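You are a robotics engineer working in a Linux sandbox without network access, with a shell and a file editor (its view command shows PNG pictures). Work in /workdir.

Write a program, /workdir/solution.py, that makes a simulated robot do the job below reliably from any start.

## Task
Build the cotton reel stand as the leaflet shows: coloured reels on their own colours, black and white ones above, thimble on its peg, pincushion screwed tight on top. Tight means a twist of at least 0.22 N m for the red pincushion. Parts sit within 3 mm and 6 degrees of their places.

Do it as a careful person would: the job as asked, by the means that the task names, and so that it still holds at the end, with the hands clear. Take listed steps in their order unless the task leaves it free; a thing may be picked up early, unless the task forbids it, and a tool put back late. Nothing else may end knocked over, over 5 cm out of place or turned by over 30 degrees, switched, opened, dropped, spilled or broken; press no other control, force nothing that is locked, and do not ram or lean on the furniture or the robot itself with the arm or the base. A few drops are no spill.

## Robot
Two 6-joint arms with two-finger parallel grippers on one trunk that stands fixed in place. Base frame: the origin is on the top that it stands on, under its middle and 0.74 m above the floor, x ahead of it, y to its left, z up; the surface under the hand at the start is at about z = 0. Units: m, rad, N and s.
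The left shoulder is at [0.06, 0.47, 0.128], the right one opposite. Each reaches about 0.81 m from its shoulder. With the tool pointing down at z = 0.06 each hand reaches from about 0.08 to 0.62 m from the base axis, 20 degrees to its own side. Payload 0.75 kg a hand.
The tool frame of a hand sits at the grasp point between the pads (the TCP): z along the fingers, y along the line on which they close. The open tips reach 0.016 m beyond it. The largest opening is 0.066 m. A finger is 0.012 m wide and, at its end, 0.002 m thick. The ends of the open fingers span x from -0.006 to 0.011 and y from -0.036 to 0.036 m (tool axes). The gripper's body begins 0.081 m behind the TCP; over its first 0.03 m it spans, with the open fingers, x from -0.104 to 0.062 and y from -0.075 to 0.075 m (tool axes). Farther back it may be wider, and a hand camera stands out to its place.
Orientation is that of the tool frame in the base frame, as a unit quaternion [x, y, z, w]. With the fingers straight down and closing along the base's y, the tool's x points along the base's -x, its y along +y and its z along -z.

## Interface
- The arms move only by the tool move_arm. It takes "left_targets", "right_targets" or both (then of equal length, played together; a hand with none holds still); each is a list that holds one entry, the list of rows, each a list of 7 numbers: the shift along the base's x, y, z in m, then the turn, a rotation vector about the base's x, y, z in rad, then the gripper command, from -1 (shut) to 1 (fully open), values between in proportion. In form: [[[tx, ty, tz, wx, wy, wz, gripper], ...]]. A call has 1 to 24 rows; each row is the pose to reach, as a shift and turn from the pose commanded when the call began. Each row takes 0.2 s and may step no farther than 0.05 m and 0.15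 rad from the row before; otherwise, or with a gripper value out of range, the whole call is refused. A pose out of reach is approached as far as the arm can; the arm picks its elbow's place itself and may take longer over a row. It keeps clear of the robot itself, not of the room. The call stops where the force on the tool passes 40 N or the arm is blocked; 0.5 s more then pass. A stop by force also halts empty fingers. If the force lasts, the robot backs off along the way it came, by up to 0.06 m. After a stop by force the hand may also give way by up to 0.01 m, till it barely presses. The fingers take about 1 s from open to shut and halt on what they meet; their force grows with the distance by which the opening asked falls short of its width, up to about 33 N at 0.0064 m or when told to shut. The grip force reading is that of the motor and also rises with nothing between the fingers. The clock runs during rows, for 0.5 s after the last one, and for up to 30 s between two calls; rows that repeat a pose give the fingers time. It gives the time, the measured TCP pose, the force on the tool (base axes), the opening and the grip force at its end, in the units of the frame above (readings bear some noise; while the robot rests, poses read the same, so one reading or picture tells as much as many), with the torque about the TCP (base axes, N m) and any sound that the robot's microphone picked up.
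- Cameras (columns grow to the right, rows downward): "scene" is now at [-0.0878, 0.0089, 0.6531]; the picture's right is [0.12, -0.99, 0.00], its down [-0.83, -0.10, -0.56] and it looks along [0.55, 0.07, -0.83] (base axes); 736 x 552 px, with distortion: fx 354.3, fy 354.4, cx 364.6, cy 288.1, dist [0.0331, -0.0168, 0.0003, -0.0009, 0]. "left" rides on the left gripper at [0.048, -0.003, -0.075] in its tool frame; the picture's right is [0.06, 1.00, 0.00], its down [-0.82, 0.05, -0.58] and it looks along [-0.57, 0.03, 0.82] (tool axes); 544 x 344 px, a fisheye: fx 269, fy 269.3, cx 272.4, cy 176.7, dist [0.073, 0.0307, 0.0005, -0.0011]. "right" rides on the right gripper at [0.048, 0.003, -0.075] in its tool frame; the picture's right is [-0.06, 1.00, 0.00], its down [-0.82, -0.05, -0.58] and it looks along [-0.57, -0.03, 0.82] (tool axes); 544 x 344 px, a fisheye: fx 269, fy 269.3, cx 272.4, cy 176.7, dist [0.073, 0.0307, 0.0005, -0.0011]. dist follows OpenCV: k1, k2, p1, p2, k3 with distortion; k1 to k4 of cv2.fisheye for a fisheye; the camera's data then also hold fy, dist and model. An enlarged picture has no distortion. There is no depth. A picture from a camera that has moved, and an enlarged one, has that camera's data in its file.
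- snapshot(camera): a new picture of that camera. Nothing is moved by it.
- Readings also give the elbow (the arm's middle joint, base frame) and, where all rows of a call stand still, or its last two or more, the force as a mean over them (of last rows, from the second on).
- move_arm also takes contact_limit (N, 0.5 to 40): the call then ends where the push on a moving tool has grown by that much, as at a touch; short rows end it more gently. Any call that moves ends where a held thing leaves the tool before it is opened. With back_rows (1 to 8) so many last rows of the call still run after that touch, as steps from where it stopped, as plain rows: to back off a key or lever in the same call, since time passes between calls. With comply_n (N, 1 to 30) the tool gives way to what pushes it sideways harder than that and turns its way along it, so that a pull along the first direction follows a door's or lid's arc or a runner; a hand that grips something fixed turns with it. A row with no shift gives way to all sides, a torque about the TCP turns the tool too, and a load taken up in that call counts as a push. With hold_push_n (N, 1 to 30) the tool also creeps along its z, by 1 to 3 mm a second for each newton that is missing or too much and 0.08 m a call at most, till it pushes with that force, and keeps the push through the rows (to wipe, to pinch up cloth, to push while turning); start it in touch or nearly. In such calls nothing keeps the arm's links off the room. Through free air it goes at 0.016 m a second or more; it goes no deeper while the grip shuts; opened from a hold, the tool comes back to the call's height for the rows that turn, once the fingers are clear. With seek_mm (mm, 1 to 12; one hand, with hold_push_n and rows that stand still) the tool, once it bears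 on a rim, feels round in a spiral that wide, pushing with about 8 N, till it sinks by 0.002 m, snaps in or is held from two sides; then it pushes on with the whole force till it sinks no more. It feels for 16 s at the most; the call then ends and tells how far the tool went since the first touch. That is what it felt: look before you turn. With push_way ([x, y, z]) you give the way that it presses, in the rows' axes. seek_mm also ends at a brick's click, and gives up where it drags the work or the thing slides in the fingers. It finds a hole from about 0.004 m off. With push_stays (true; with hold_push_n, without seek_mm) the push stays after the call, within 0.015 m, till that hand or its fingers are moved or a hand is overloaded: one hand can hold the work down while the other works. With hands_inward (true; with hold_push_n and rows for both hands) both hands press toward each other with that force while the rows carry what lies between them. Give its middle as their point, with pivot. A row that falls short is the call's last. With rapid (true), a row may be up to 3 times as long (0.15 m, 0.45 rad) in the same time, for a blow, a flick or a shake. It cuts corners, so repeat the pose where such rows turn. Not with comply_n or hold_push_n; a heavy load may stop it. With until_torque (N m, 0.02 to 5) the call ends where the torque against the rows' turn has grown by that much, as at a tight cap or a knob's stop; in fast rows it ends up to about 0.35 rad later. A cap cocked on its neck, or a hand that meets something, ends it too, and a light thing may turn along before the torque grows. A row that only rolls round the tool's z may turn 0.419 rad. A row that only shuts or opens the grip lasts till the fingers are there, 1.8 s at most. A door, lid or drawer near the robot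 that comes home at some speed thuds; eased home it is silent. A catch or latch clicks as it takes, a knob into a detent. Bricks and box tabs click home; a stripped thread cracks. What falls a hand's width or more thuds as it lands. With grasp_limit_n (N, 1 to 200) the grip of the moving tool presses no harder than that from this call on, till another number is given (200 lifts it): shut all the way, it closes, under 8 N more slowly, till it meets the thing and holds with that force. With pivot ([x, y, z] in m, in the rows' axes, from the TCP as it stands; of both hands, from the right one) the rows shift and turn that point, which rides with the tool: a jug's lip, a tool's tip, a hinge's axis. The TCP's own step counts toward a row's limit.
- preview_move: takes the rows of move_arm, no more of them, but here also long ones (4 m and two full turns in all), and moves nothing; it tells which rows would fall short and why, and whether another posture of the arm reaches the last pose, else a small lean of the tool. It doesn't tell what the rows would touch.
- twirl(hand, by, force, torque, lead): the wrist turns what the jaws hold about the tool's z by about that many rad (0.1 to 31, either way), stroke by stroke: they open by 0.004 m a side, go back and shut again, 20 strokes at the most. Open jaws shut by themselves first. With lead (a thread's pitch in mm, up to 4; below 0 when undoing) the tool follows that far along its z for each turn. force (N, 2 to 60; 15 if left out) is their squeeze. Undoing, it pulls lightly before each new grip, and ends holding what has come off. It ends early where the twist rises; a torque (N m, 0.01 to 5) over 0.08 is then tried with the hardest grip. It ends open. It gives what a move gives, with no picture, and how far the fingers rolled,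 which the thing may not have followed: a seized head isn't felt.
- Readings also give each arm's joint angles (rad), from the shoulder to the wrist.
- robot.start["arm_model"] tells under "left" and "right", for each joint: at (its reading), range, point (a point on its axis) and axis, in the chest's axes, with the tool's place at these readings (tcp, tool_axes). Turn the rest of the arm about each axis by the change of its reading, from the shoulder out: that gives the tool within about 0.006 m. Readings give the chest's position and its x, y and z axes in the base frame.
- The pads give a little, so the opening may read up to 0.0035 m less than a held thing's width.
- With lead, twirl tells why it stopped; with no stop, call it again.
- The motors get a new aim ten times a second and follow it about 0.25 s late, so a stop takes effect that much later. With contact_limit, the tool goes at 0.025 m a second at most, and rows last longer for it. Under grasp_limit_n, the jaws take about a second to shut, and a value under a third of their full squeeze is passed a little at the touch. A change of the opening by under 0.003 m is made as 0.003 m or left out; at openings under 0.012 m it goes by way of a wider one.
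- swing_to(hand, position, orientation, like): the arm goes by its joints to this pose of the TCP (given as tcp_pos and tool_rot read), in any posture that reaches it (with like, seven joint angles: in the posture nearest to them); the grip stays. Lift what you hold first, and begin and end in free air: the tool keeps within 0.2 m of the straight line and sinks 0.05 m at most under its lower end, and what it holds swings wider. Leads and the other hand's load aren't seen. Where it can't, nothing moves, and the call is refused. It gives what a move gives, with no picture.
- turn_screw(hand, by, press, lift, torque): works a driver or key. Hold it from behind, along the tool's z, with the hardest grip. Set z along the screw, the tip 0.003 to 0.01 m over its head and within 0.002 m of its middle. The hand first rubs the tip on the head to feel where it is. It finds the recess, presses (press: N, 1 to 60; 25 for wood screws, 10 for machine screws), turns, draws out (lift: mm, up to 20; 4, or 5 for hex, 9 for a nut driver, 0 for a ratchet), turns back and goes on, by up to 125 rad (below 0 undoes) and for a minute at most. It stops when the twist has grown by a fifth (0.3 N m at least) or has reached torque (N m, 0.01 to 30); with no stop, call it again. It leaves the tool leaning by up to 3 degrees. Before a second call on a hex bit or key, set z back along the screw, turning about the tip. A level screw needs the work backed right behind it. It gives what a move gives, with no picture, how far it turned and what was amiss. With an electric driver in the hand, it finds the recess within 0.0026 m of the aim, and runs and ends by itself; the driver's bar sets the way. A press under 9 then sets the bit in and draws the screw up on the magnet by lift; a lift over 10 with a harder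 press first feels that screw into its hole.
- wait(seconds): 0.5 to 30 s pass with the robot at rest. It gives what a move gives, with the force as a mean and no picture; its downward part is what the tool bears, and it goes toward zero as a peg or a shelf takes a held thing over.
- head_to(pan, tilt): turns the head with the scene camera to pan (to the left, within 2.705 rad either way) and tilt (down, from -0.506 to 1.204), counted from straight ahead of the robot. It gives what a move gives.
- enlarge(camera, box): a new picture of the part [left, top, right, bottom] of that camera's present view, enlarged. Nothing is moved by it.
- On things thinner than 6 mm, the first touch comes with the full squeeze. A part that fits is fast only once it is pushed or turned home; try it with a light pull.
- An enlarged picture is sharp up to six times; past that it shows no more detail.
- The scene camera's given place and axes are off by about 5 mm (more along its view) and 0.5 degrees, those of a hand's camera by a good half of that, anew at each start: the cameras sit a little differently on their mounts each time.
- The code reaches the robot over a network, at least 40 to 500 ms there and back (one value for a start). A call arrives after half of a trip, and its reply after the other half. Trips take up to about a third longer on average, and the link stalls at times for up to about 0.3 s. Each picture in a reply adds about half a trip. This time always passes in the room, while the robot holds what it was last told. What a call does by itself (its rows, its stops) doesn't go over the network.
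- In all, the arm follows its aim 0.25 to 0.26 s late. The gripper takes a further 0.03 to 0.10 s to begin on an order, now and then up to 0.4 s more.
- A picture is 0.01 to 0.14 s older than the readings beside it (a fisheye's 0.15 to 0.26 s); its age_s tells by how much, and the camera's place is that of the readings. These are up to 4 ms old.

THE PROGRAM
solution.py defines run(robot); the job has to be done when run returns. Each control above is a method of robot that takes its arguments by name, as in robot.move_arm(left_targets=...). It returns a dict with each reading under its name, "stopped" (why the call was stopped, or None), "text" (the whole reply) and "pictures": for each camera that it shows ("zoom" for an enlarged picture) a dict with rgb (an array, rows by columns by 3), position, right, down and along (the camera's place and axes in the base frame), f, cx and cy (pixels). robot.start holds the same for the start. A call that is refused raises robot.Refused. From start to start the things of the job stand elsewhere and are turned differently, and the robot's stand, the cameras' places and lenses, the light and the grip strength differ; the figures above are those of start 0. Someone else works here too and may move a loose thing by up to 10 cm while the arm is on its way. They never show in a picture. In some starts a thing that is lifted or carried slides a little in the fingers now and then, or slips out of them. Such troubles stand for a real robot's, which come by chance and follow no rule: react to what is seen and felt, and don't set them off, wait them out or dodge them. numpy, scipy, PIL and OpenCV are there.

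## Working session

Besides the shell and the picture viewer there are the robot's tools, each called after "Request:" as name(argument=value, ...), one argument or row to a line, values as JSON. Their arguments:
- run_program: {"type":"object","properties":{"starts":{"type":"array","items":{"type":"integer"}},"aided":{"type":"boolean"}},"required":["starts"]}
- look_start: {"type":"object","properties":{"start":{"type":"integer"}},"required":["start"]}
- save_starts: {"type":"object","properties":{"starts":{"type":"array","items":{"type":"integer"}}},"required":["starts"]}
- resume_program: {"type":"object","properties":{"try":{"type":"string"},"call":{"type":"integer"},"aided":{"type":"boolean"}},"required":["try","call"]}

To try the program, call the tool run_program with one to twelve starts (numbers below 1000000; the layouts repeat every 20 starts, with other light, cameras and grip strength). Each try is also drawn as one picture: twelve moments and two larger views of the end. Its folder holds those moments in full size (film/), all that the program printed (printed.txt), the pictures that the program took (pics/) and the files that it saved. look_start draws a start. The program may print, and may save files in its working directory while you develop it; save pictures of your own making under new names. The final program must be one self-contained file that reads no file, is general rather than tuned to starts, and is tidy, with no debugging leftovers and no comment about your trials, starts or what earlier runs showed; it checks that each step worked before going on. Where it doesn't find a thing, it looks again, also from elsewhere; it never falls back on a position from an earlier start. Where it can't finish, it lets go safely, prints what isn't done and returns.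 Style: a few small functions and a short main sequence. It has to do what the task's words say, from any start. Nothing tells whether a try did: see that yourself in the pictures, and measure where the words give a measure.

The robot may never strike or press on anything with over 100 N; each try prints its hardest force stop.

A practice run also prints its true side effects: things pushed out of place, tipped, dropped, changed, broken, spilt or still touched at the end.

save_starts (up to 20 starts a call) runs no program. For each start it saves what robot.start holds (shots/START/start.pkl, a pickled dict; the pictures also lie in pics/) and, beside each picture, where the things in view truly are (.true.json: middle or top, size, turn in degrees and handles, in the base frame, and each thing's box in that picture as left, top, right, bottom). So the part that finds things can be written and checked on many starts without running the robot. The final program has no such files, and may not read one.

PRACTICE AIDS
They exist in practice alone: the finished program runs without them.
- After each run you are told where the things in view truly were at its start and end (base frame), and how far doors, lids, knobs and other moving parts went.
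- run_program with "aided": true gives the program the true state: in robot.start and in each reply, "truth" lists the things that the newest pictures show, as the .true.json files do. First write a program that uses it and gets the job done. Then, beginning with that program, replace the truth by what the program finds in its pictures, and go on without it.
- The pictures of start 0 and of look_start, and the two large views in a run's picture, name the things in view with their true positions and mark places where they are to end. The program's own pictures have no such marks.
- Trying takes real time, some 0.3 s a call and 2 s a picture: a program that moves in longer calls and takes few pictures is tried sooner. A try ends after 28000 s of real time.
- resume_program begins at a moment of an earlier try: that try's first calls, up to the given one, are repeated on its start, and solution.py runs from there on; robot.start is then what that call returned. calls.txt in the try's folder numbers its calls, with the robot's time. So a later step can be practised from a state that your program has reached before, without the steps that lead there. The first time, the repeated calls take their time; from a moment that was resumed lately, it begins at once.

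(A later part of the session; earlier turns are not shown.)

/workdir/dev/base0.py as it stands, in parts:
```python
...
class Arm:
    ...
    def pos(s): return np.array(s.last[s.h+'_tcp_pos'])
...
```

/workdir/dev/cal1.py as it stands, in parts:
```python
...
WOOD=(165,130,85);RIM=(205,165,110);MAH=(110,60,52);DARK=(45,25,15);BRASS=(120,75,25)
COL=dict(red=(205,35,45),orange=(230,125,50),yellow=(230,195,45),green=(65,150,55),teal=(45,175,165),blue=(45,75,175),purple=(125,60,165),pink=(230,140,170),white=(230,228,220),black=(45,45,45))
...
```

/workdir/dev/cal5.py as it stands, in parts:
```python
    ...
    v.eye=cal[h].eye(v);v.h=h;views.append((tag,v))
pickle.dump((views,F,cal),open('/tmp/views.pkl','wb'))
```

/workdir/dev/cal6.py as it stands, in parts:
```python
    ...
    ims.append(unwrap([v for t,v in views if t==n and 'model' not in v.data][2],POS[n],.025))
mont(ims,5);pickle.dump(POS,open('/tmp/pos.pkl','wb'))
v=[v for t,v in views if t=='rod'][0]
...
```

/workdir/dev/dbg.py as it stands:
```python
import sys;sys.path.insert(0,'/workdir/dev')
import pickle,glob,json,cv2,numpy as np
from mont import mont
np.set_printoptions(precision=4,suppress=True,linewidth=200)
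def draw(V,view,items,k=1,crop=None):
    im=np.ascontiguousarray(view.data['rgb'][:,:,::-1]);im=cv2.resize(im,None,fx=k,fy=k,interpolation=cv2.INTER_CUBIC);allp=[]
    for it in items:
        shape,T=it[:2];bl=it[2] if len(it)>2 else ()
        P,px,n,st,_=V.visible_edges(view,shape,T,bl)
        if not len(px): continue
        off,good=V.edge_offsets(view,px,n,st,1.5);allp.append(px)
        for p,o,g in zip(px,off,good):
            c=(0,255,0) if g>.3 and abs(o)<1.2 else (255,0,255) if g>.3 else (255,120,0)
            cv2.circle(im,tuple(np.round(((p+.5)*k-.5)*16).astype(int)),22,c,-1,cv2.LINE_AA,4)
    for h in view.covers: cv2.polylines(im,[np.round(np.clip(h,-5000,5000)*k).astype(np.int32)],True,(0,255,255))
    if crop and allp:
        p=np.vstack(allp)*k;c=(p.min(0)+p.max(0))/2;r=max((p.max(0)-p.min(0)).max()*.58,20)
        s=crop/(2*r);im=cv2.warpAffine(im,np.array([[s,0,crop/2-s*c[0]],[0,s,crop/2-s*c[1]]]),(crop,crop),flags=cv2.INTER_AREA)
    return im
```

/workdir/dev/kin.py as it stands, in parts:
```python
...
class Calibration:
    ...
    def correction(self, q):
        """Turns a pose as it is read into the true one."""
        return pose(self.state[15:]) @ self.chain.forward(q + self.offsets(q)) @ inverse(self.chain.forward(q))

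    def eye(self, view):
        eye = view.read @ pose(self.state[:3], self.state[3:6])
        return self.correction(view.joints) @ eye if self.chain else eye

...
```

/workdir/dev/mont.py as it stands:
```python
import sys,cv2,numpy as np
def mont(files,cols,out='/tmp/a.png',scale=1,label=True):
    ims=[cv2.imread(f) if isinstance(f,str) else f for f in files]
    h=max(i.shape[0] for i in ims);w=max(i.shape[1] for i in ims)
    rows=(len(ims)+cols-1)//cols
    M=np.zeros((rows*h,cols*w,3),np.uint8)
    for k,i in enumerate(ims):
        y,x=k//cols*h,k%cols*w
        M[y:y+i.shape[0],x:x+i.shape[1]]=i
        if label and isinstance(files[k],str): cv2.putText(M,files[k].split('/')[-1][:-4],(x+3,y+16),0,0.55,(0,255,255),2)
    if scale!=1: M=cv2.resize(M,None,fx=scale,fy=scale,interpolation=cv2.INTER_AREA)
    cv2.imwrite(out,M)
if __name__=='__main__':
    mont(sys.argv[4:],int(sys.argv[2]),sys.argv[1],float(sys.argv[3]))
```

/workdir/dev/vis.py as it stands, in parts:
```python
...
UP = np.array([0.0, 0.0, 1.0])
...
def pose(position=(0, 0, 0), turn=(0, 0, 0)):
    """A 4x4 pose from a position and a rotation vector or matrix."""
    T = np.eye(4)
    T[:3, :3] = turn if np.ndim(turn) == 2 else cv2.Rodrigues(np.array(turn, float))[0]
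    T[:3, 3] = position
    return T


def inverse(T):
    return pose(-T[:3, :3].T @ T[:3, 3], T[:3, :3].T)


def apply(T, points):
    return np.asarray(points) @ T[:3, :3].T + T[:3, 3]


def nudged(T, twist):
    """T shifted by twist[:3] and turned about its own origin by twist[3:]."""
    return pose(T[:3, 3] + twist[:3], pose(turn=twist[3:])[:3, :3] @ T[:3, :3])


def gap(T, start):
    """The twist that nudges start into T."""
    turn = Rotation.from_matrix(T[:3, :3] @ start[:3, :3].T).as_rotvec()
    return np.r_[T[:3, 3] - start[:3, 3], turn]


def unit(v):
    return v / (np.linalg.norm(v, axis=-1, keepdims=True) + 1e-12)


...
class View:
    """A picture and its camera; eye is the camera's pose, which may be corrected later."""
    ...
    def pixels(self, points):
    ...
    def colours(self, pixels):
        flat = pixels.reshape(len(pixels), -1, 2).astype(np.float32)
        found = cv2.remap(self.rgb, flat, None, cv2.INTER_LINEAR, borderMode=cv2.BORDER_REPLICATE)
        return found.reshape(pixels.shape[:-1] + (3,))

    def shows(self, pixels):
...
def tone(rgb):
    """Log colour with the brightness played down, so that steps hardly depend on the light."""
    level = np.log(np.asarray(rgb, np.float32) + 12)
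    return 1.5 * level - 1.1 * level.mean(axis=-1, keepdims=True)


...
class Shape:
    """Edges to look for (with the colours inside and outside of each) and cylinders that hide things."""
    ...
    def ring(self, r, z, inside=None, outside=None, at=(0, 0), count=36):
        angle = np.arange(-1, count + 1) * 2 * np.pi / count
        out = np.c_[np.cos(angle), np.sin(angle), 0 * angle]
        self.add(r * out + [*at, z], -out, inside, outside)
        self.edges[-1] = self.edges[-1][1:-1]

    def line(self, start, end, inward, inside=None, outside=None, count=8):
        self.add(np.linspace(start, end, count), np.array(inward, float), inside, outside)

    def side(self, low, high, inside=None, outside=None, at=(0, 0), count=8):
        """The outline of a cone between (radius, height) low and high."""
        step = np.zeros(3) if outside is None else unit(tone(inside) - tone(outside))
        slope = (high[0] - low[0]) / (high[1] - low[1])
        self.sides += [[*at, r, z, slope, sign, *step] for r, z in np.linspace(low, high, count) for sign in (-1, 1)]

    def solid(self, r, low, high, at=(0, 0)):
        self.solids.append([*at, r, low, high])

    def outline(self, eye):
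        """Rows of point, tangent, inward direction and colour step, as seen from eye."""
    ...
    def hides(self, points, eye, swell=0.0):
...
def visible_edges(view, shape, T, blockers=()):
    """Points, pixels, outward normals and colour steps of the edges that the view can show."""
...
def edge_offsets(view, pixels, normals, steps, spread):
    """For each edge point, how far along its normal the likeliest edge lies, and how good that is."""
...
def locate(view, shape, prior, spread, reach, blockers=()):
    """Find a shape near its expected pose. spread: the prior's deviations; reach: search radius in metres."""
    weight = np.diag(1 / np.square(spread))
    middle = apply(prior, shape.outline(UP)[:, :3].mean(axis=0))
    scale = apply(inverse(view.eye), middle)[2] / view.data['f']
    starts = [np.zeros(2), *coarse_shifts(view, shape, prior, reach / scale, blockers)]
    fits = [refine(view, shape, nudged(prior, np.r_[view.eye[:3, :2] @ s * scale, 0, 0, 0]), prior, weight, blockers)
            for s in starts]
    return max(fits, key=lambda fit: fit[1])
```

View /tmp/a.png

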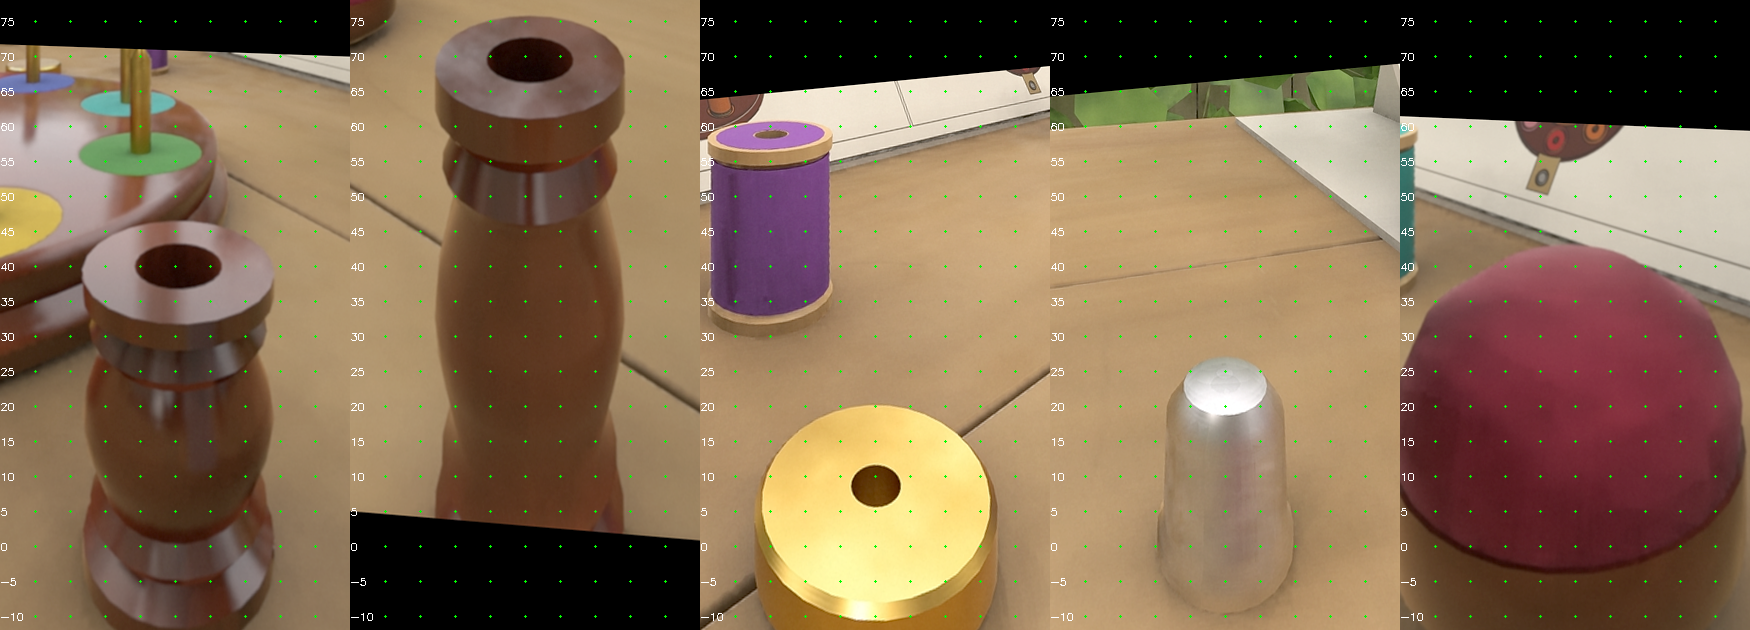

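View /tmp/b.png

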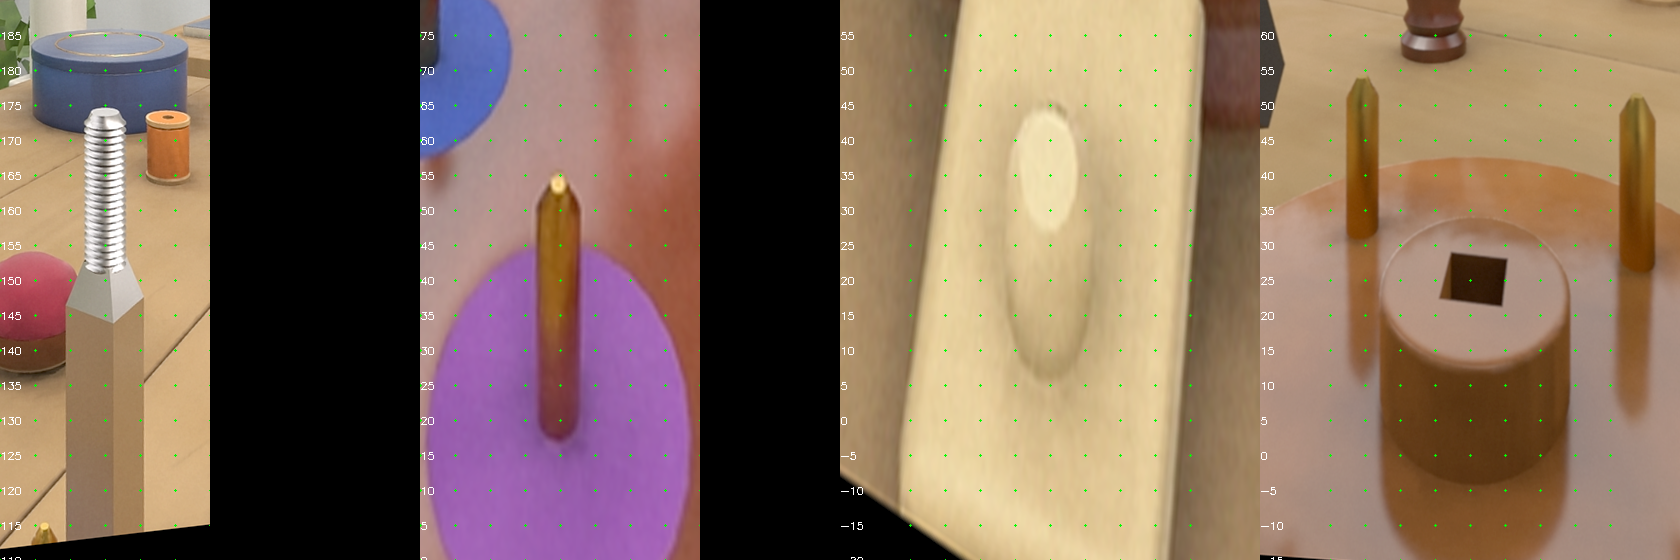

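```bash
cd /workdir
cd dev; cat > cal7.py <<'E'
from cal1 import *
from kin import *
views,F,cal=pickle.load(open('/tmp/views.pkl','rb'));POS=pickle.load(open('/tmp/pos.pkl','rb'))
POS['red']=np.array([.221,.248,0]);POS['block']=F[:3,3]
CRIM=(140,30,55);CUP=(95,60,30);GOLD=(240,200,90);GREY=(135,125,118);CHERRY=(150,85,45);PALE=(215,190,135)
def pillar(p,h):
    s=Shape();R=p['R'];h=p['h']
    s.ring(p['hole'],h,DARK,MAH,count=24);s.ring(R,h);s.ring(R,0.0002,MAH,WOOD)
    s.side((R,.91*h),(R,.99*h),MAH,WOOD,count=3);s.side((R,.01*h),(R,.09*h),MAH,WOOD,count=3)
    pr=[(p['r1'],.3*h),(p['r2'],.45*h),(p['r2'],.55*h),(p['r1'],.7*h)]
    for a,b in zip(pr,pr[1:]): s.side(a,b,MAH,WOOD,count=4)
    s.solid(R,.9*h,h);s.solid(R,0,.1*h);s.solid(.011,0,h);s.solid(.0128,.42*h,.58*h);return s
def washer(p,c):
    s=Shape();s.ring(p['hole'],p['h'],DARK,GOLD,count=20);s.ring(p['r'],p['h']);s.ring(p['R'],p['low'],BRASS,WOOD);s.side((p['R'],.002),(p['R'],.008),count=3);s.solid(p['R'],p['low'],p['h']-.001);s.solid(p['r'],0,p['h']);return s
def thimble(p,c):
    s=Shape();s.ring(p['r'],p['h'],(200,200,200),GREY,count=24);s.side((p['r0'],.005),(p['r1'],.019),GREY,WOOD);s.ring(p['R'],0.0005,GREY,WOOD,count=24);s.solid(p['r1'],0,.02);s.solid(p['R'],0,.002);s.solid(p['r'],0,p['h']);return s
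def cushion(p,c):
    s=Shape();R,z0,H=p['R'],p['seam'],p['H']
    s.ring(R,z0,CRIM,CUP,count=48);s.side((R,.006),(R,.013),CUP,WOOD,count=4);s.ring(p['rb'],p['zb'],CUP,WOOD,count=48)
    a=np.linspace(.05,1.2,12);pr=np.c_[R*np.cos(a),z0+(H-z0)*np.sin(a)]
    for u,v in zip(pr,pr[1:]):
        s.side(u,v,CRIM,WOOD,count=2)
    s.solid(R,.006,z0);s.solid(p['rb'],p['zb'],z0);s.solid(R*.85,0,z0+.011);return s
def tier(p,c):
    s=Shape();s.ring(p['R'],p['zr'],CHERRY,WOOD,count=72);s.ring(p['hub'],p['h']-.0005,count=30);s.side((p['hub'],.01),(p['hub'],.022),count=5);s.ring(p['hub'],p['top'],count=30)
    s.solid(p['hub'],0,p['h']-.0005);s.solid(.0035,0,.04,(1,1))
    for k in range(4):
        d=np.array([np.cos(k*np.pi/2),np.sin(k*np.pi/2),0]);e=np.cross(UP,d);at=(d+e)[:2]*p['ring']/2**.5
        s.line(p['sq']*d-.003*e+p['h']*UP,p['sq']*d+.003*e+p['h']*UP,-d,DARK,CHERRY,5)
        s.side((p['peg'],.011),(p['peg'],.034),BRASS,CHERRY,at,8);s.solid(p['peg'],0,.037,at)
    return s
def block(p,c):
    s=Shape();at=(0,-p['y']);s.ring(p['r'],p['z'],(250,230,170),PALE,at,20);s.ring(p['R'],p['h'],at=at,count=20);s.solid(p['R'],p['h'],p['z']-.003,at)
    for x in (-1,1): s.line([x*p['w'],-.104,p['h']-.001],[x*p['w'],-.133,p['h']-.001],[-x,0,0],PALE,WOOD)
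    s.line([-.014,-p['end'],p['h']-.001],[.014,-p['end'],p['h']-.001],[0,1,0],PALE,WOOD)
    return s
def reel2(p,c):
    s=Shape();C=np.array(COL[c])
    s.ring(p['label'],p['h'],C,RIM);s.ring(p['hole'],p['h'],DARK,C,count=16);s.ring(p['R'],p['h'],RIM,WOOD)
    s.ring(p['R'],p['h']-p['fl'],RIM,C*.6);s.ring(p['body'],p['fl'],C*.6,RIM);s.side((p['body'],.007),(p['body'],.034),C*.6,WOOD,count=12)
    s.solid(p['R'],.042-p['fl'],.042);s.solid(p['body'],0,.042);s.solid(p['R'],0,p['fl']);return s
def multi(n,make,p,vs,yaw=0,fixed=False):
    T=F if fixed else pose(POS[n]*[1,1,0],[0,0,yaw]);free=list(p);sl=np.zeros((len(vs),3))
    for sp in (6,5,4,3,2,1.5):
        C=[]
        for v,d in zip(vs,sl):
            P,px,nn,st,keep=visible_edges(v,make(p,n),nudged(T,np.r_[d,0,0,0]));off,good=edge_offsets(v,px,nn,st,sp);C.append((keep,px+off[:,None]*nn,nn,np.sqrt(good)))
        def f(x):
            q=dict(zip(free,x));tw=x[len(free):][:3];d=x[len(free)+3:].reshape(-1,3);S=make(q,n);R=[d.ravel()/.00015,tw*(1e5 if fixed else 1),(x[:len(free)]-[p[k] for k in free])*300]
            for v,e,(keep,t,nn,w) in zip(vs,d,C):
                U=nudged(T,np.r_[tw[0]+e[0],tw[1]+e[1],e[2],0,0,tw[2]]);rows=S.outline(apply(inverse(U),v.eye[:3,3]))[keep]
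                r=((v.pixels(apply(U,rows[:,:3]))-t)*nn).sum(1)/sp*1.5;R.append(w*np.sign(r)*np.sqrt(np.log1p(r*r)))
            return np.concatenate(R)
        r=least_squares(f,np.r_[[p[k] for k in free],0,0,0,sl.ravel()],x_scale=1e-3,max_nfev=5);x=r.x
        p=dict(zip(free,x));tw=x[len(free):][:3];T=nudged(T,np.r_[tw[:2],0,0,0,tw[2]]);sl=x[len(free)+3:].reshape(-1,3)
    print(n,{k:round(float(p[k])*1e3,2) for k in free},'slack',np.abs(sl).max().round(4),T[:2,3])
    return [draw(V,v,[(make(p,n),nudged(T,np.r_[d,0,0,0]))],2,270) for v,d in zip(vs,sl)]
sel=lambda n:[v for t,v in views if t==n and 'model' not in v.data]
POS['cushion']=np.array([.441,-.129,0])
I=[multi('short',pillar,dict(R=.0135,h=.04,hole=.0062,r1=.0115,r2=.013),sel('short'))]
multi('long',pillar,dict(R=.0135,h=.068,hole=.0062,r1=.0115,r2=.013),sel('long'))
multi('red',reel2,dict(R=.016,h=.042,hole=.004,label=.014,fl=.003,body=.0153),sel('red'))
I+=[multi('washer',washer,dict(R=.017,r=.016,h=.01,hole=.0035,low=.0005),sel('washer'))]
I+=[multi('thimble',thimble,dict(R=.0095,r=.006,h=.024,r0=.009,r1=.008),sel('thimble'))]
I+=[multi('cushion',cushion,dict(R=.025,seam=.016,H=.04,rb=.023,zb=.003),sel('cushion'))]
I+=[multi('tier',tier,dict(R=.056,zr=.004,hub=.0135,h=.024,top=.008,ring=.037,sq=.0043,peg=.003),sel('tier'),np.radians(112))]
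I+=[multi('block',block,dict(y=.119,r=.0042,z=.036,R=.006,h=.022,w=.018,end=.137),sel('foot')[:3],fixed=True)]
mont([i[k] for k in range(3) for i in I],6)
E
python3 cal7.py 2>/dev/null
```

```text
short {'R': 13.47, 'h': 40.14, 'hole': 6.15, 'r1': 11.05, 'r2': 13.12} slack 0.0005 [ 0.3004 -0.0935]
long {'R': 13.36, 'h': 69.18, 'hole': 6.11, 'r1': 10.65, 'r2': 13.13} slack 0.0008 [ 0.3615 -0.2747]
red {'R': 15.54, 'h': 41.3, 'hole': 4.1, 'label': 13.56, 'fl': 3.28, 'body': 14.78} slack 0.0004 [0.2223 0.2475]
washer {'R': 16.93, 'r': 16.0, 'h': 8.78, 'hole': 3.52, 'low': 0.63} slack 0.0 [0.3832 0.203 ]
thimble {'R': 8.43, 'r': 5.97, 'h': 22.42, 'r0': 8.57, 'r1': 5.86} slack 0.0001 [0.4807 0.3478]
cushion {'R': 23.99, 'seam': 20.23, 'H': 42.42, 'rb': 23.72, 'zb': 4.44} slack 0.0005 [ 0.4421 -0.1268]
tier {'R': 56.83, 'zr': 4.2, 'hub': 13.29, 'h': 25.57, 'top': 8.0, 'ring': 36.82, 'sq': 4.26, 'peg': 3.13} slack 0.0008 [ 0.2432 -0.3629]
block {'y': 120.01, 'r': 3.99, 'z': 37.92, 'R': 5.67, 'h': 20.19, 'w': 17.69, 'end': 136.55} slack 0.0 [0.2925 0.0493]
```

View /tmp/a.png

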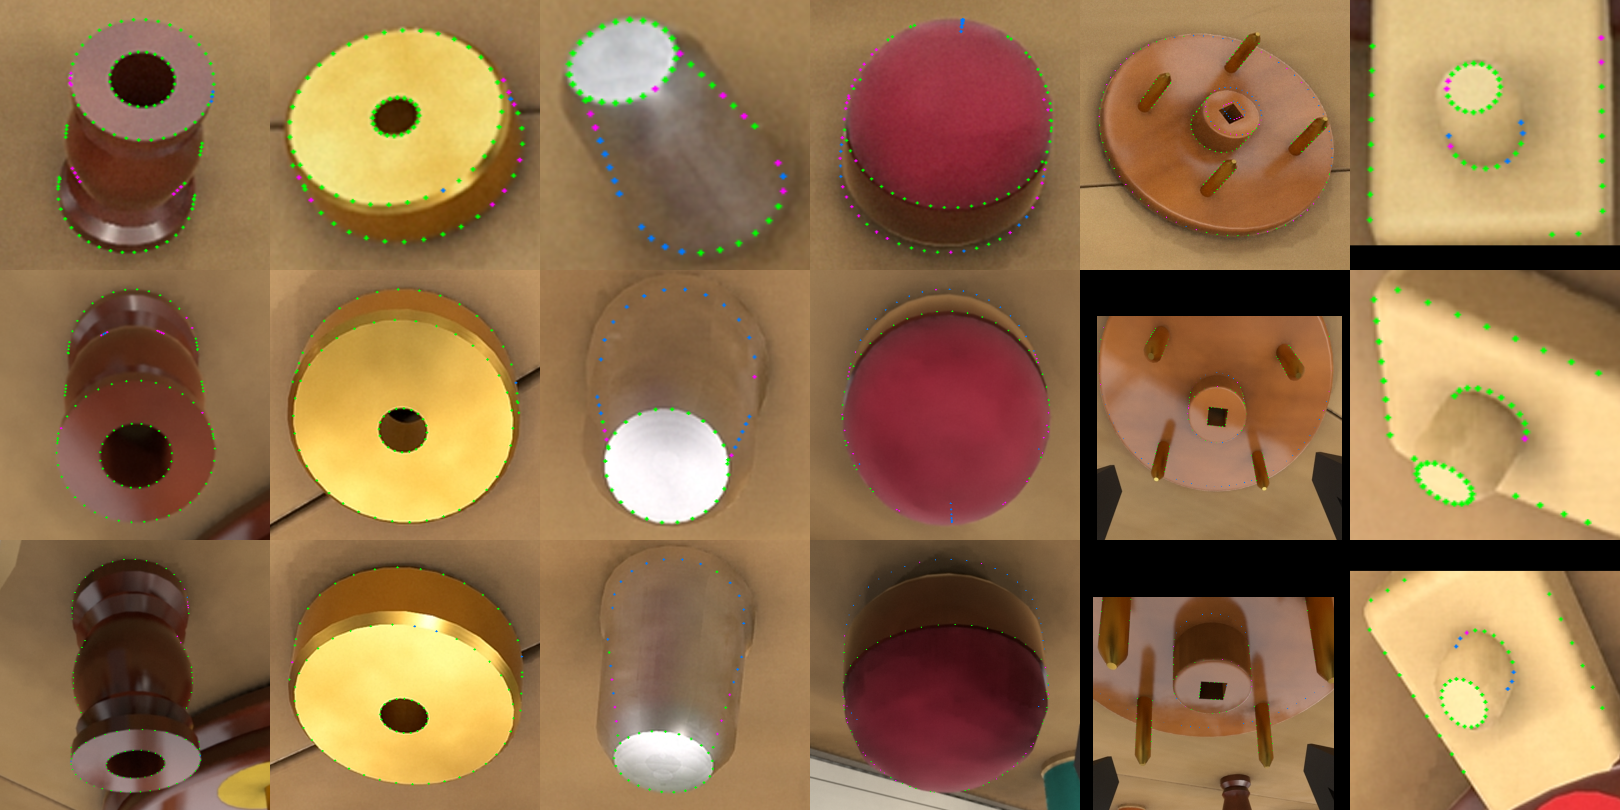

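```bash
cd /workdir
cd dev; cat > cal8.py <<'E'
from cal1 import *
from kin import *
views,F,cal=pickle.load(open('/tmp/views.pkl','rb'))
V_=[v for t,v in views if t=='finger']
def tool(v):
    r=v.r;return cal['left'].correction(v.joints)@pose(r['left_tcp_pos'],Rotation.from_quat(r['left_tool_rot']).as_matrix())
def tri(obs,sign):
    def f(x): return np.concatenate([V_[i].pixels(apply(tool(V_[i]),[x[0],sign*(x[1]+V_[i].r['left_gripper_width']/2),x[2]]))-np.array(p)/1.4-[0,90] for i,p in obs])
    r=least_squares(f,[0,0,0],x_scale=1e-3);return r.x.round(4),r.fun.round(1)
print('tip+x',tri([(0,(243,35)),(2,(1074-762,37))],-1),tri([(0,(500,51)),(2,(1193-762,46))],1))
print('tip-x',tri([(0,(247,66)),(2,(1075-762,68))],-1),tri([(0,(493,86)),(2,(1189-762,78))],1))
print('knee',tri([(0,(75,121)),(2,(952-762,130))],-1),tri([(0,(650,153)),(2,(1297-762,151))],1))
def onplane(i,p,sign,y):
    def f(x): return V_[i].pixels(apply(tool(V_[i]),[x[0],sign*(y+V_[i].r['left_gripper_width']/2),x[1]]))-np.array(p)/1.4-[0,90]
    return least_squares(f,[0,0],x_scale=1e-3).x.round(4)
print('inner',onplane(0,(152,356),-1,0),onplane(2,(1006-762,356),-1,0),onplane(0,(567,356),1,0),onplane(2,(1239-762,356),1,0))
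for y in (.01,.015,.02,.025): print('outer',y,onplane(0,(68,97),-1,y),onplane(2,(900-762,118),-1,y),onplane(2,(1385-762,142),1,y))
st=pickle.load(open('/workdir/shots/7/start.pkl','rb'));v=View(st['pictures']['scene']);v.eye=cal['scene'].eye(v)
px=np.array([(199,13),(411,6),(405,163),(241,170)])
def corners(x):
    w,L,lean=x[3:];return apply(pose([x[0],x[1],0.003],[0,0,x[2]]),[[L*np.sin(lean),w,L*np.cos(lean)],[L*np.sin(lean),-w,L*np.cos(lean)],[0,-w,0],[0,w,0]])
r=least_squares(lambda x:(v.pixels(corners(x))-px).ravel(),[.55,0,0,.2,.3,.4]);print(r.x,r.fun)
E
python3 cal8.py 2>/dev/null
```

```text
tip+x (array([0.009 , 0.0003, 0.015 ]), array([ 0. , -0.1, -0. ,  0.1])) (array([ 0.0088, -0.0007,  0.0139]), array([-0. ,  0.1,  0. , -0.1]))
tip-x (array([0.0001, 0.0003, 0.0151]), array([ 0. , -0.3, -0. ,  0.3])) (array([-0.0005, -0.0006,  0.0134]), array([ 0.1, -1.4, -0.1,  1.4]))
knee (array([ 0.0189,  0.0069, -0.0375]), array([-0. ,  0.4,  0. , -0.4])) (array([ 0.0186,  0.0054, -0.0378]), array([-0. ,  0.4,  0. , -0.4]))
inner [-0.0148 -0.0539] [-0.0049 -0.0547] [-0.0117 -0.0523] [-0.0021 -0.0545]
outer 0.01 [ 0.0206 -0.0342] [ 0.0237 -0.0422] [ 0.0265 -0.0458]
outer 0.015 [ 0.0176 -0.0298] [ 0.0192 -0.0363] [ 0.0226 -0.0406]
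outer 0.02 [ 0.0147 -0.0254] [ 0.0148 -0.0303] [ 0.0187 -0.0354]
outer 0.025 [ 0.0117 -0.021 ] [ 0.0103 -0.0243] [ 0.0149 -0.0302]
[ 0.5183  0.0621 -0.0126  0.2111  0.302   0.5271] [ 0.2562  0.3241  0.5003 -0.3652 -0.6715 -0.1081 -0.3088  0.1596]
```

```bash
cd /workdir
cd dev; cat > parts.py <<'E'
from kin import *


# ---------------------------------------------------------------- the kit

WOOD, RIM, PALE, PAPER = (165, 130, 85), (205, 165, 110), (215, 190, 135), (205, 200, 185)
MAHOGANY, CHERRY, HOLE, BRASS = (105, 58, 48), (155, 88, 48), (40, 22, 14), (120, 75, 25)
GOLD, SILVER, STEEL, CRIMSON, CUP = (225, 185, 80), (200, 200, 200), (135, 125, 118), (140, 30, 55), (95, 60, 30)
THREADS = {'yellow': (230, 195, 45), 'green': (65, 150, 55), 'teal': (45, 175, 165), 'blue': (45, 75, 175),
           'purple': (125, 60, 165), 'pink': (230, 140, 170), 'red': (205, 35, 45), 'orange': (230, 125, 50),
           'white': (230, 228, 220), 'black': (45, 45, 45)}
SPOTS = {colour: 0.074 * np.array([np.cos(k * np.pi / 4), np.sin(k * np.pi / 4)])
         for k, colour in enumerate(list(THREADS)[:8])}
TIER_PEGS = [(0.026, 0.026), (-0.026, 0.026), (-0.026, -0.026), (0.026, -0.026)]
THIMBLE_PEG = (0, -0.12)
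FOOT_TOP, PEG_TOP, ROD_TOP = 0.022, 0.054, 0.174


class Kind(Shape):
    """A sort of thing: its shape, its main colour and the height where that shows, and where it is gripped."""

    def __init__(self, name, colour, radius, height, grip=0.0, colour_height=None):
        super().__init__()
        self.name, self.colour, self.radius, self.height, self.grip = name, colour, radius, height, grip
        self.colour_height = height if colour_height is None else colour_height
        self.width, self.square = 2 * radius, False

    def extent(self, T):
        r = self.radius
        return apply(T, [[x, y, z] for x in (-r, r) for y in (-r, r) for z in (0, self.height)])


def make_foot():
    foot = Kind('foot', MAHOGANY, 0.1, PEG_TOP)
    for colour, at in SPOTS.items():
        foot.ring(0.0184, FOOT_TOP, THREADS[colour], MAHOGANY, at, 28)
        foot.side((0.003, 0.025), (0.003, 0.046), at=at, count=4)
        foot.solid(0.003, 0, PEG_TOP - 0.002, at)
    foot.solid(0.098, 0, FOOT_TOP - 0.0005)
    foot.solid(0.0056, 0, 0.149)
    foot.solid(0.003, 0, ROD_TOP)
    foot.solid(0.024, 0, 0.02, THIMBLE_PEG)
    foot.solid(0.006, 0, 0.038, THIMBLE_PEG)
    return foot


def make_reel(colour):
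    label = np.array(THREADS[colour])
    reel = Kind(colour + ' reel', label, 0.016, 0.042, 0.026)
    reel.ring(0.0138, 0.042, label, RIM)
    reel.ring(0.0158, 0.042, RIM, WOOD)
    reel.ring(0.0042, 0.042, RIM if colour == 'black' else HOLE, label, count=16)
    reel.ring(0.0158, 0.0388, RIM, 0.6 * label)
    reel.ring(0.015, 0.0032, 0.6 * label, RIM)
    reel.side((0.015, 0.007), (0.015, 0.034), 0.6 * label, WOOD, count=10)
    reel.solid(0.0158, 0.0388, 0.042)
    reel.solid(0.015, 0, 0.042)
    return reel


def make_pillar(name, height):
    pillar = Kind(name, MAHOGANY, 0.0135, height, height - 0.015, 0.7 * height)
    pillar.ring(0.00615, height, HOLE, MAHOGANY, count=24)
    pillar.ring(0.0134, height)
    pillar.ring(0.0134, 0, MAHOGANY, WOOD)
    for low, high in (((0.0134, 0.01), (0.0134, 0.09)), ((0.011, 0.3), (0.0131, 0.45)), ((0.0131, 0.47), (0.0131, 0.53)),
                      ((0.0131, 0.55), (0.011, 0.7)), ((0.0134, 0.91), (0.0134, 0.99))):
        pillar.side(np.multiply(low, (1, height)), np.multiply(high, (1, height)), MAHOGANY, WOOD, count=4)
    for r, low, high in ((0.0134, 0, 0.1), (0.0105, 0, 1), (0.0128, 0.42, 0.58), (0.0134, 0.9, 1)):
        pillar.solid(r, low * height, high * height)
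    return pillar


def make_tier():
    tier = Kind('tier', CHERRY, 0.056, 0.04, 0.02, 0.008)
    tier.width, tier.square = 0.027, True
    tier.ring(0.056, 0.004, CHERRY, WOOD, count=72)
    tier.ring(0.0133, 0.0237, count=30)
    tier.side((0.0134, 0.01), (0.0134, 0.022), count=5)
    tier.solid(0.0133, 0, 0.0237)
    tier.solid(0.0555, 0, 0.004)
    tier.solid(0.053, 0, 0.008)
    corners = np.c_[np.sign(TIER_PEGS) * 0.00426, np.full(4, 0.024)]
    for at, a, b in zip(TIER_PEGS, corners, np.roll(corners, 1, axis=0)):
        tier.line(0.85 * a + 0.15 * b, 0.15 * a + 0.85 * b, unit(-(a + b) * [1, 1, 0]), HOLE, CHERRY, 5)
        tier.side((0.003, 0.011), (0.003, 0.034), BRASS, CHERRY, at)
        tier.solid(0.003, 0, 0.038, at)
    return tier


def make_washer():
    washer = Kind('washer', GOLD, 0.017, 0.01, 0.009)
    washer.ring(0.0035, 0.01, HOLE, GOLD, count=24)
    washer.ring(0.016, 0.01, count=48)
    washer.ring(0.017, 0.001, BRASS, WOOD)
    washer.solid(0.017, 0.001, 0.009)
    return washer


def make_thimble():
    thimble = Kind('thimble', STEEL, 0.0095, 0.024, 0.014, 0.018)
    thimble.ring(0.006, 0.024, SILVER, STEEL)
    thimble.side((0.009, 0.005), (0.0082, 0.018), STEEL, WOOD, count=4)
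    thimble.solid(0.0085, 0, 0.02)
    thimble.solid(0.006, 0, 0.024)
    return thimble


def make_cushion():
    cushion = Kind('pincushion', CRIMSON, 0.024, 0.042, 0.016, 0.03)
    cushion.ring(0.024, 0.02, CRIMSON, CUP, count=48)
    cushion.ring(0.024, 0.009, CUP, WOOD)
    cushion.side((0.024, 0.011), (0.024, 0.018), CUP, WOOD, count=3)
    angles = np.linspace(0.1, 1.2, 10)
    dome = np.c_[0.024 * np.cos(angles), 0.02 + 0.022 * np.sin(angles)]
    for low, high in zip(dome, dome[1:]):
        cushion.side(low, (low + high) / 2, CRIMSON, WOOD, count=2)
        cushion.solid(high[0] - 0.001, 0.02, high[1])
    cushion.solid(0.024, 0.009, 0.02)
    cushion.solid(0.012, 0, 0.01)
    return cushion


def make_leaflet():
    leaflet = Kind('leaflet', PAPER, 0.1, 0.26, colour_height=0.13)
    corners = np.array([[-0.076, 0.211, 0.003], [-0.076, -0.211, 0.003], [0.076, -0.211, 0.264], [0.076, 0.211, 0.264]])
    for a, b in zip(corners, np.roll(corners, 1, axis=0)):
        leaflet.line(a, b, unit(corners.mean(axis=0) - (a + b) / 2), PAPER, (95, 100, 55), 30)
    for z in np.arange(0.03, 0.28, 0.035):
        for y in np.linspace(-0.18, 0.18, 10):
            leaflet.solid(0.04, 0, z, (0.58 * z - 0.05, y))
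    return leaflet


FOOT, LEAFLET, TIER, WASHER = make_foot(), make_leaflet(), make_tier(), make_washer()
THIMBLE, CUSHION = make_thimble(), make_cushion()
LONG_PILLAR, SHORT_PILLAR = make_pillar('long pillar', 0.068), make_pillar('short pillar', 0.04)
REELS = {colour: make_reel(colour) for colour in THREADS}
KIT = [TIER, CUSHION, *REELS.values(), REELS['white'], REELS['black'], LONG_PILLAR, SHORT_PILLAR, WASHER, THIMBLE]


# ---------------------------------------------------------------- finding things by their colours

GRID_STEP = 0.003
GRID = np.stack(np.meshgrid(np.arange(-0.15, 0.85, GRID_STEP), np.arange(-0.7, 0.7, GRID_STEP), indexing='ij'), axis=-1)


def tones_from_above(view, height):
    """The picture laid out on a level plane, in tones that give the table its usual colour; NaN where unseen."""
    pixels = view.pixels(np.dstack([GRID, np.full(GRID.shape[:2], height)]))
    tones, shown = tone(view.colours(pixels)), view.shows(pixels)
    table = shown & (np.linalg.norm(tones - tone(WOOD), axis=-1) < 0.6)
    if table.any():
        tones += tone(WOOD) - np.median(tones[table], axis=0)
    return np.where(shown[..., None], tones, np.nan)


def likeness(tones, colour):
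    """0 to 1: how much nearer each tone is to this colour than the table is."""
    table = np.sum((tone(WOOD) - tone(colour)) ** 2)
    far = np.sum((tones - tone(colour)) ** 2, axis=-1) / min(0.35 * table, 0.3)
    return np.nan_to_num(np.exp(-far)).astype(np.float32)


def colour_spots(view, kind):
    """Upright poses at which the kind's colour shows, the likeliest first."""
    like, size = likeness(tones_from_above(view, kind.colour_height), kind.colour), kind.radius / GRID_STEP
    like = cv2.GaussianBlur(like, (0, 0), 0.5 * size) - cv2.GaussianBlur(like, (0, 0), 1.5 * size)
    peaks = np.argwhere((like == cv2.dilate(like, np.ones((9, 9)))) & (like > 0.02))
    return [pose([*GRID[i, j], 0]) for i, j in sorted(peaks, key=lambda p: -like[p[0], p[1]])]


def foot_guess(view):
    """The pose at which the foot's ring of colours matches best."""
    tones = tones_from_above(view, FOOT_TOP)
    likes = {colour: cv2.GaussianBlur(likeness(tones, THREADS[colour]), (0, 0), 3) for colour in SPOTS}
    best, guess = -1, None
    for angle in np.radians(np.arange(0, 360, 6)):
        turn = pose(turn=UP * angle)[:2, :2]
        total = sum(np.roll(likes[colour], np.round(-turn @ at / GRID_STEP).astype(int), (0, 1))
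                    for colour, at in SPOTS.items())
        if total.max() > best:
            best, guess = total.max(), pose([*GRID.reshape(-1, 2)[total.argmax()], 0], UP * angle)
    return guess
E
sed -i 's/shape.outline(UP)\[:, :3\]/shape.outline(np.ones(3))[:, :3]/' vis.py
cat > t_spots.py <<'E'
from dbg import *
from parts import *
import time
names={'round tier':TIER,'silver thimble':THIMBLE,'long turned pillar':LONG_PILLAR,**{c+' cotton reel':k for c,k in REELS.items()}}
ims=[]
for n in range(20):
    st=pickle.load(open(f'/workdir/shots/{n}/start.pkl','rb'));v=View(st['pictures']['scene']);tr=json.load(open(f'/workdir/shots/{n}/pics/000_scene.true.json'))['things']
    f=tr[0];y=np.radians(f['yaw']);F=pose(np.r_[np.array(f['centre'][:2])+.0195*np.array([-np.sin(y),np.cos(y)]),0],[0,0,y])
    t=time.time();G=foot_guess(v);T,s,I=locate(v,FOOT,G,[.01]*3+[.01,.01,.08],.01);g=gap(T,F)
    best=max((locate(v,LEAFLET,nudged(p,[0,0,0,0,0,a]),[.04,.04,.003,.005,.005,.15],.08) for p in colour_spots(v,LEAFLET)[:2] for a in (-.25,-.12,0,.12,.25)),key=lambda f:f[1])
    L=best[0];out=''
    for name,k in names.items():
        sp=[p[:2,3] for p in colour_spots(v,k) if np.linalg.norm(p[:2,3]-F[:2,3])>.11 and not LEAFLET.hides(apply(inverse(L),p[:3,3]+[[0,0,k.colour_height]]),apply(inverse(L),v.eye[:3,3]))[0]]
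        for q in tr:
            if q['name']==name:
                d=[np.linalg.norm(p-q['centre'][:2]) for p in sp];r=[i for i,x in enumerate(d) if x<.025]
                if not r or r[0]>(1 if name[:5] in('white','black','long ') else 0): out+=f" {name.split()[0]}:{r[0] if r else None}"
    print(n,'foot %.2f'%s,(g[:3]*1e3).round(),np.degrees(g[5]).round(1),'leaf %.2f'%best[1],L[:2,3].round(2),'%.1fs'%(time.time()-t),out)
E
python3 t_spots.py
```

```text
0 foot 0.67 [  1. -10.   3.] 0.2 leaf 0.29 [0.84 0.09] 1.4s  silver:14 long:47 yellow:None blue:1 red:1 black:6 black:24
1 foot 0.82 [ 0. -4. -4.] -0.1 leaf 0.29 [0.8  0.14] 1.2s  round:None silver:42 long:9 teal:1 blue:None red:1 orange:None black:12 black:25
2 foot 0.82 [-1. -3. -0.] -0.4 leaf 0.33 [0.76 0.04] 1.3s  round:None silver:15 long:101 yellow:None teal:1 red:2 white:2 black:33 black:59
3 foot 0.84 [ 0. -5. -1.] 0.0 leaf 0.32 [0.79 0.04] 1.3s  silver:13 long:2 yellow:None green:None teal:None purple:None pink:1 red:None orange:None white:20 white:5 black:16 black:34
4 foot 0.84 [-4.  2. -0.] -0.4 leaf 0.30 [0.9  0.01] 1.2s  round:None silver:6 long:16 green:1 teal:None red:2 black:10 black:14
5 foot 0.81 [-5.  3. -6.] 0.5 leaf 0.32 [0.79 0.08] 1.2s  round:None silver:11 long:14 yellow:None teal:1 blue:1 red:1 black:47 black:28
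6 foot 0.82 [-7.  4.  3.] -0.2 leaf 0.68 [0.58 0.  ] 1.3s  silver:11 long:None red:2 black:27 black:20
7 foot 0.82 [-8. -3.  7.] 0.2 leaf 0.23 [ 0.86 -0.71] 1.2s  round:None silver:4 long:16 yellow:None teal:1 blue:1 purple:1 red:None orange:None black:19 black:10
8 foot 0.83 [-11.   1.   1.] 0.7 leaf 0.68 [ 0.53 -0.04] 1.2s  long:None yellow:None teal:None red:None orange:None black:27 black:24
9 foot 0.81 [ 3. 13.  2.] 0.3 leaf 0.21 [0.8  0.05] 1.2s  round:None silver:9 long:33 red:1 black:8 black:24
10 foot 0.83 [-0.  7. -4.] 0.3 leaf 0.29 [ 0.85 -0.06] 1.2s  round:None silver:10 long:13 green:1 teal:None blue:2 red:None white:5 black:19 black:70
11 foot 0.84 [-3. -4.  4.] 0.4 leaf 0.30 [ 0.59 -0.03] 1.3s  silver:1 long:6 yellow:1 teal:1 blue:1 purple:1 red:None white:3 black:12 black:11
12 foot 0.81 [ 0.  7. 10.] 0.6 leaf 0.31 [0.66 0.02] 1.2s  round:None silver:28 long:36 red:1 black:5 black:24
13 foot 0.85 [5. 3. 6.] 0.5 leaf 0.27 [ 0.85 -0.17] 1.3s  round:1 silver:3 long:5 white:3 black:31 black:20
14 foot 0.84 [ 1. -7. -3.] -0.4 leaf 0.32 [ 0.91 -0.07] 1.3s  silver:8 long:6 yellow:None green:1 teal:1 blue:1 purple:1 red:1 white:12 black:18 black:29
15 foot 0.82 [-1. -4. 14.] 0.2 leaf 0.34 [ 0.86 -0.07] 1.3s  silver:1 long:None white:4 black:21 black:24
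16 foot 0.83 [-0.  7.  9.] 0.5 leaf 0.50 [ 0.65 -0.04] 1.2s  green:1 teal:None red:None black:23 black:44
17 foot 0.83 [-2.  2.  0.] -0.6 leaf 0.31 [ 0.77 -0.03] 1.3s  long:8 green:1 teal:None blue:1 purple:1 red:1 orange:1 white:3 black:13 black:32
18 foot 0.85 [ 6.  3. -2.] -0.0 leaf 0.56 [ 0.65 -0.05] 1.2s  long:10 white:8 black:26 black:32
19 foot 0.82 [ -8. -10.  -2.] -0.5 leaf 0.33 [0.54 0.  ] 1.3s  silver:16 long:8 yellow:None teal:1 blue:2 red:1 orange:4 black:8 black:19
```

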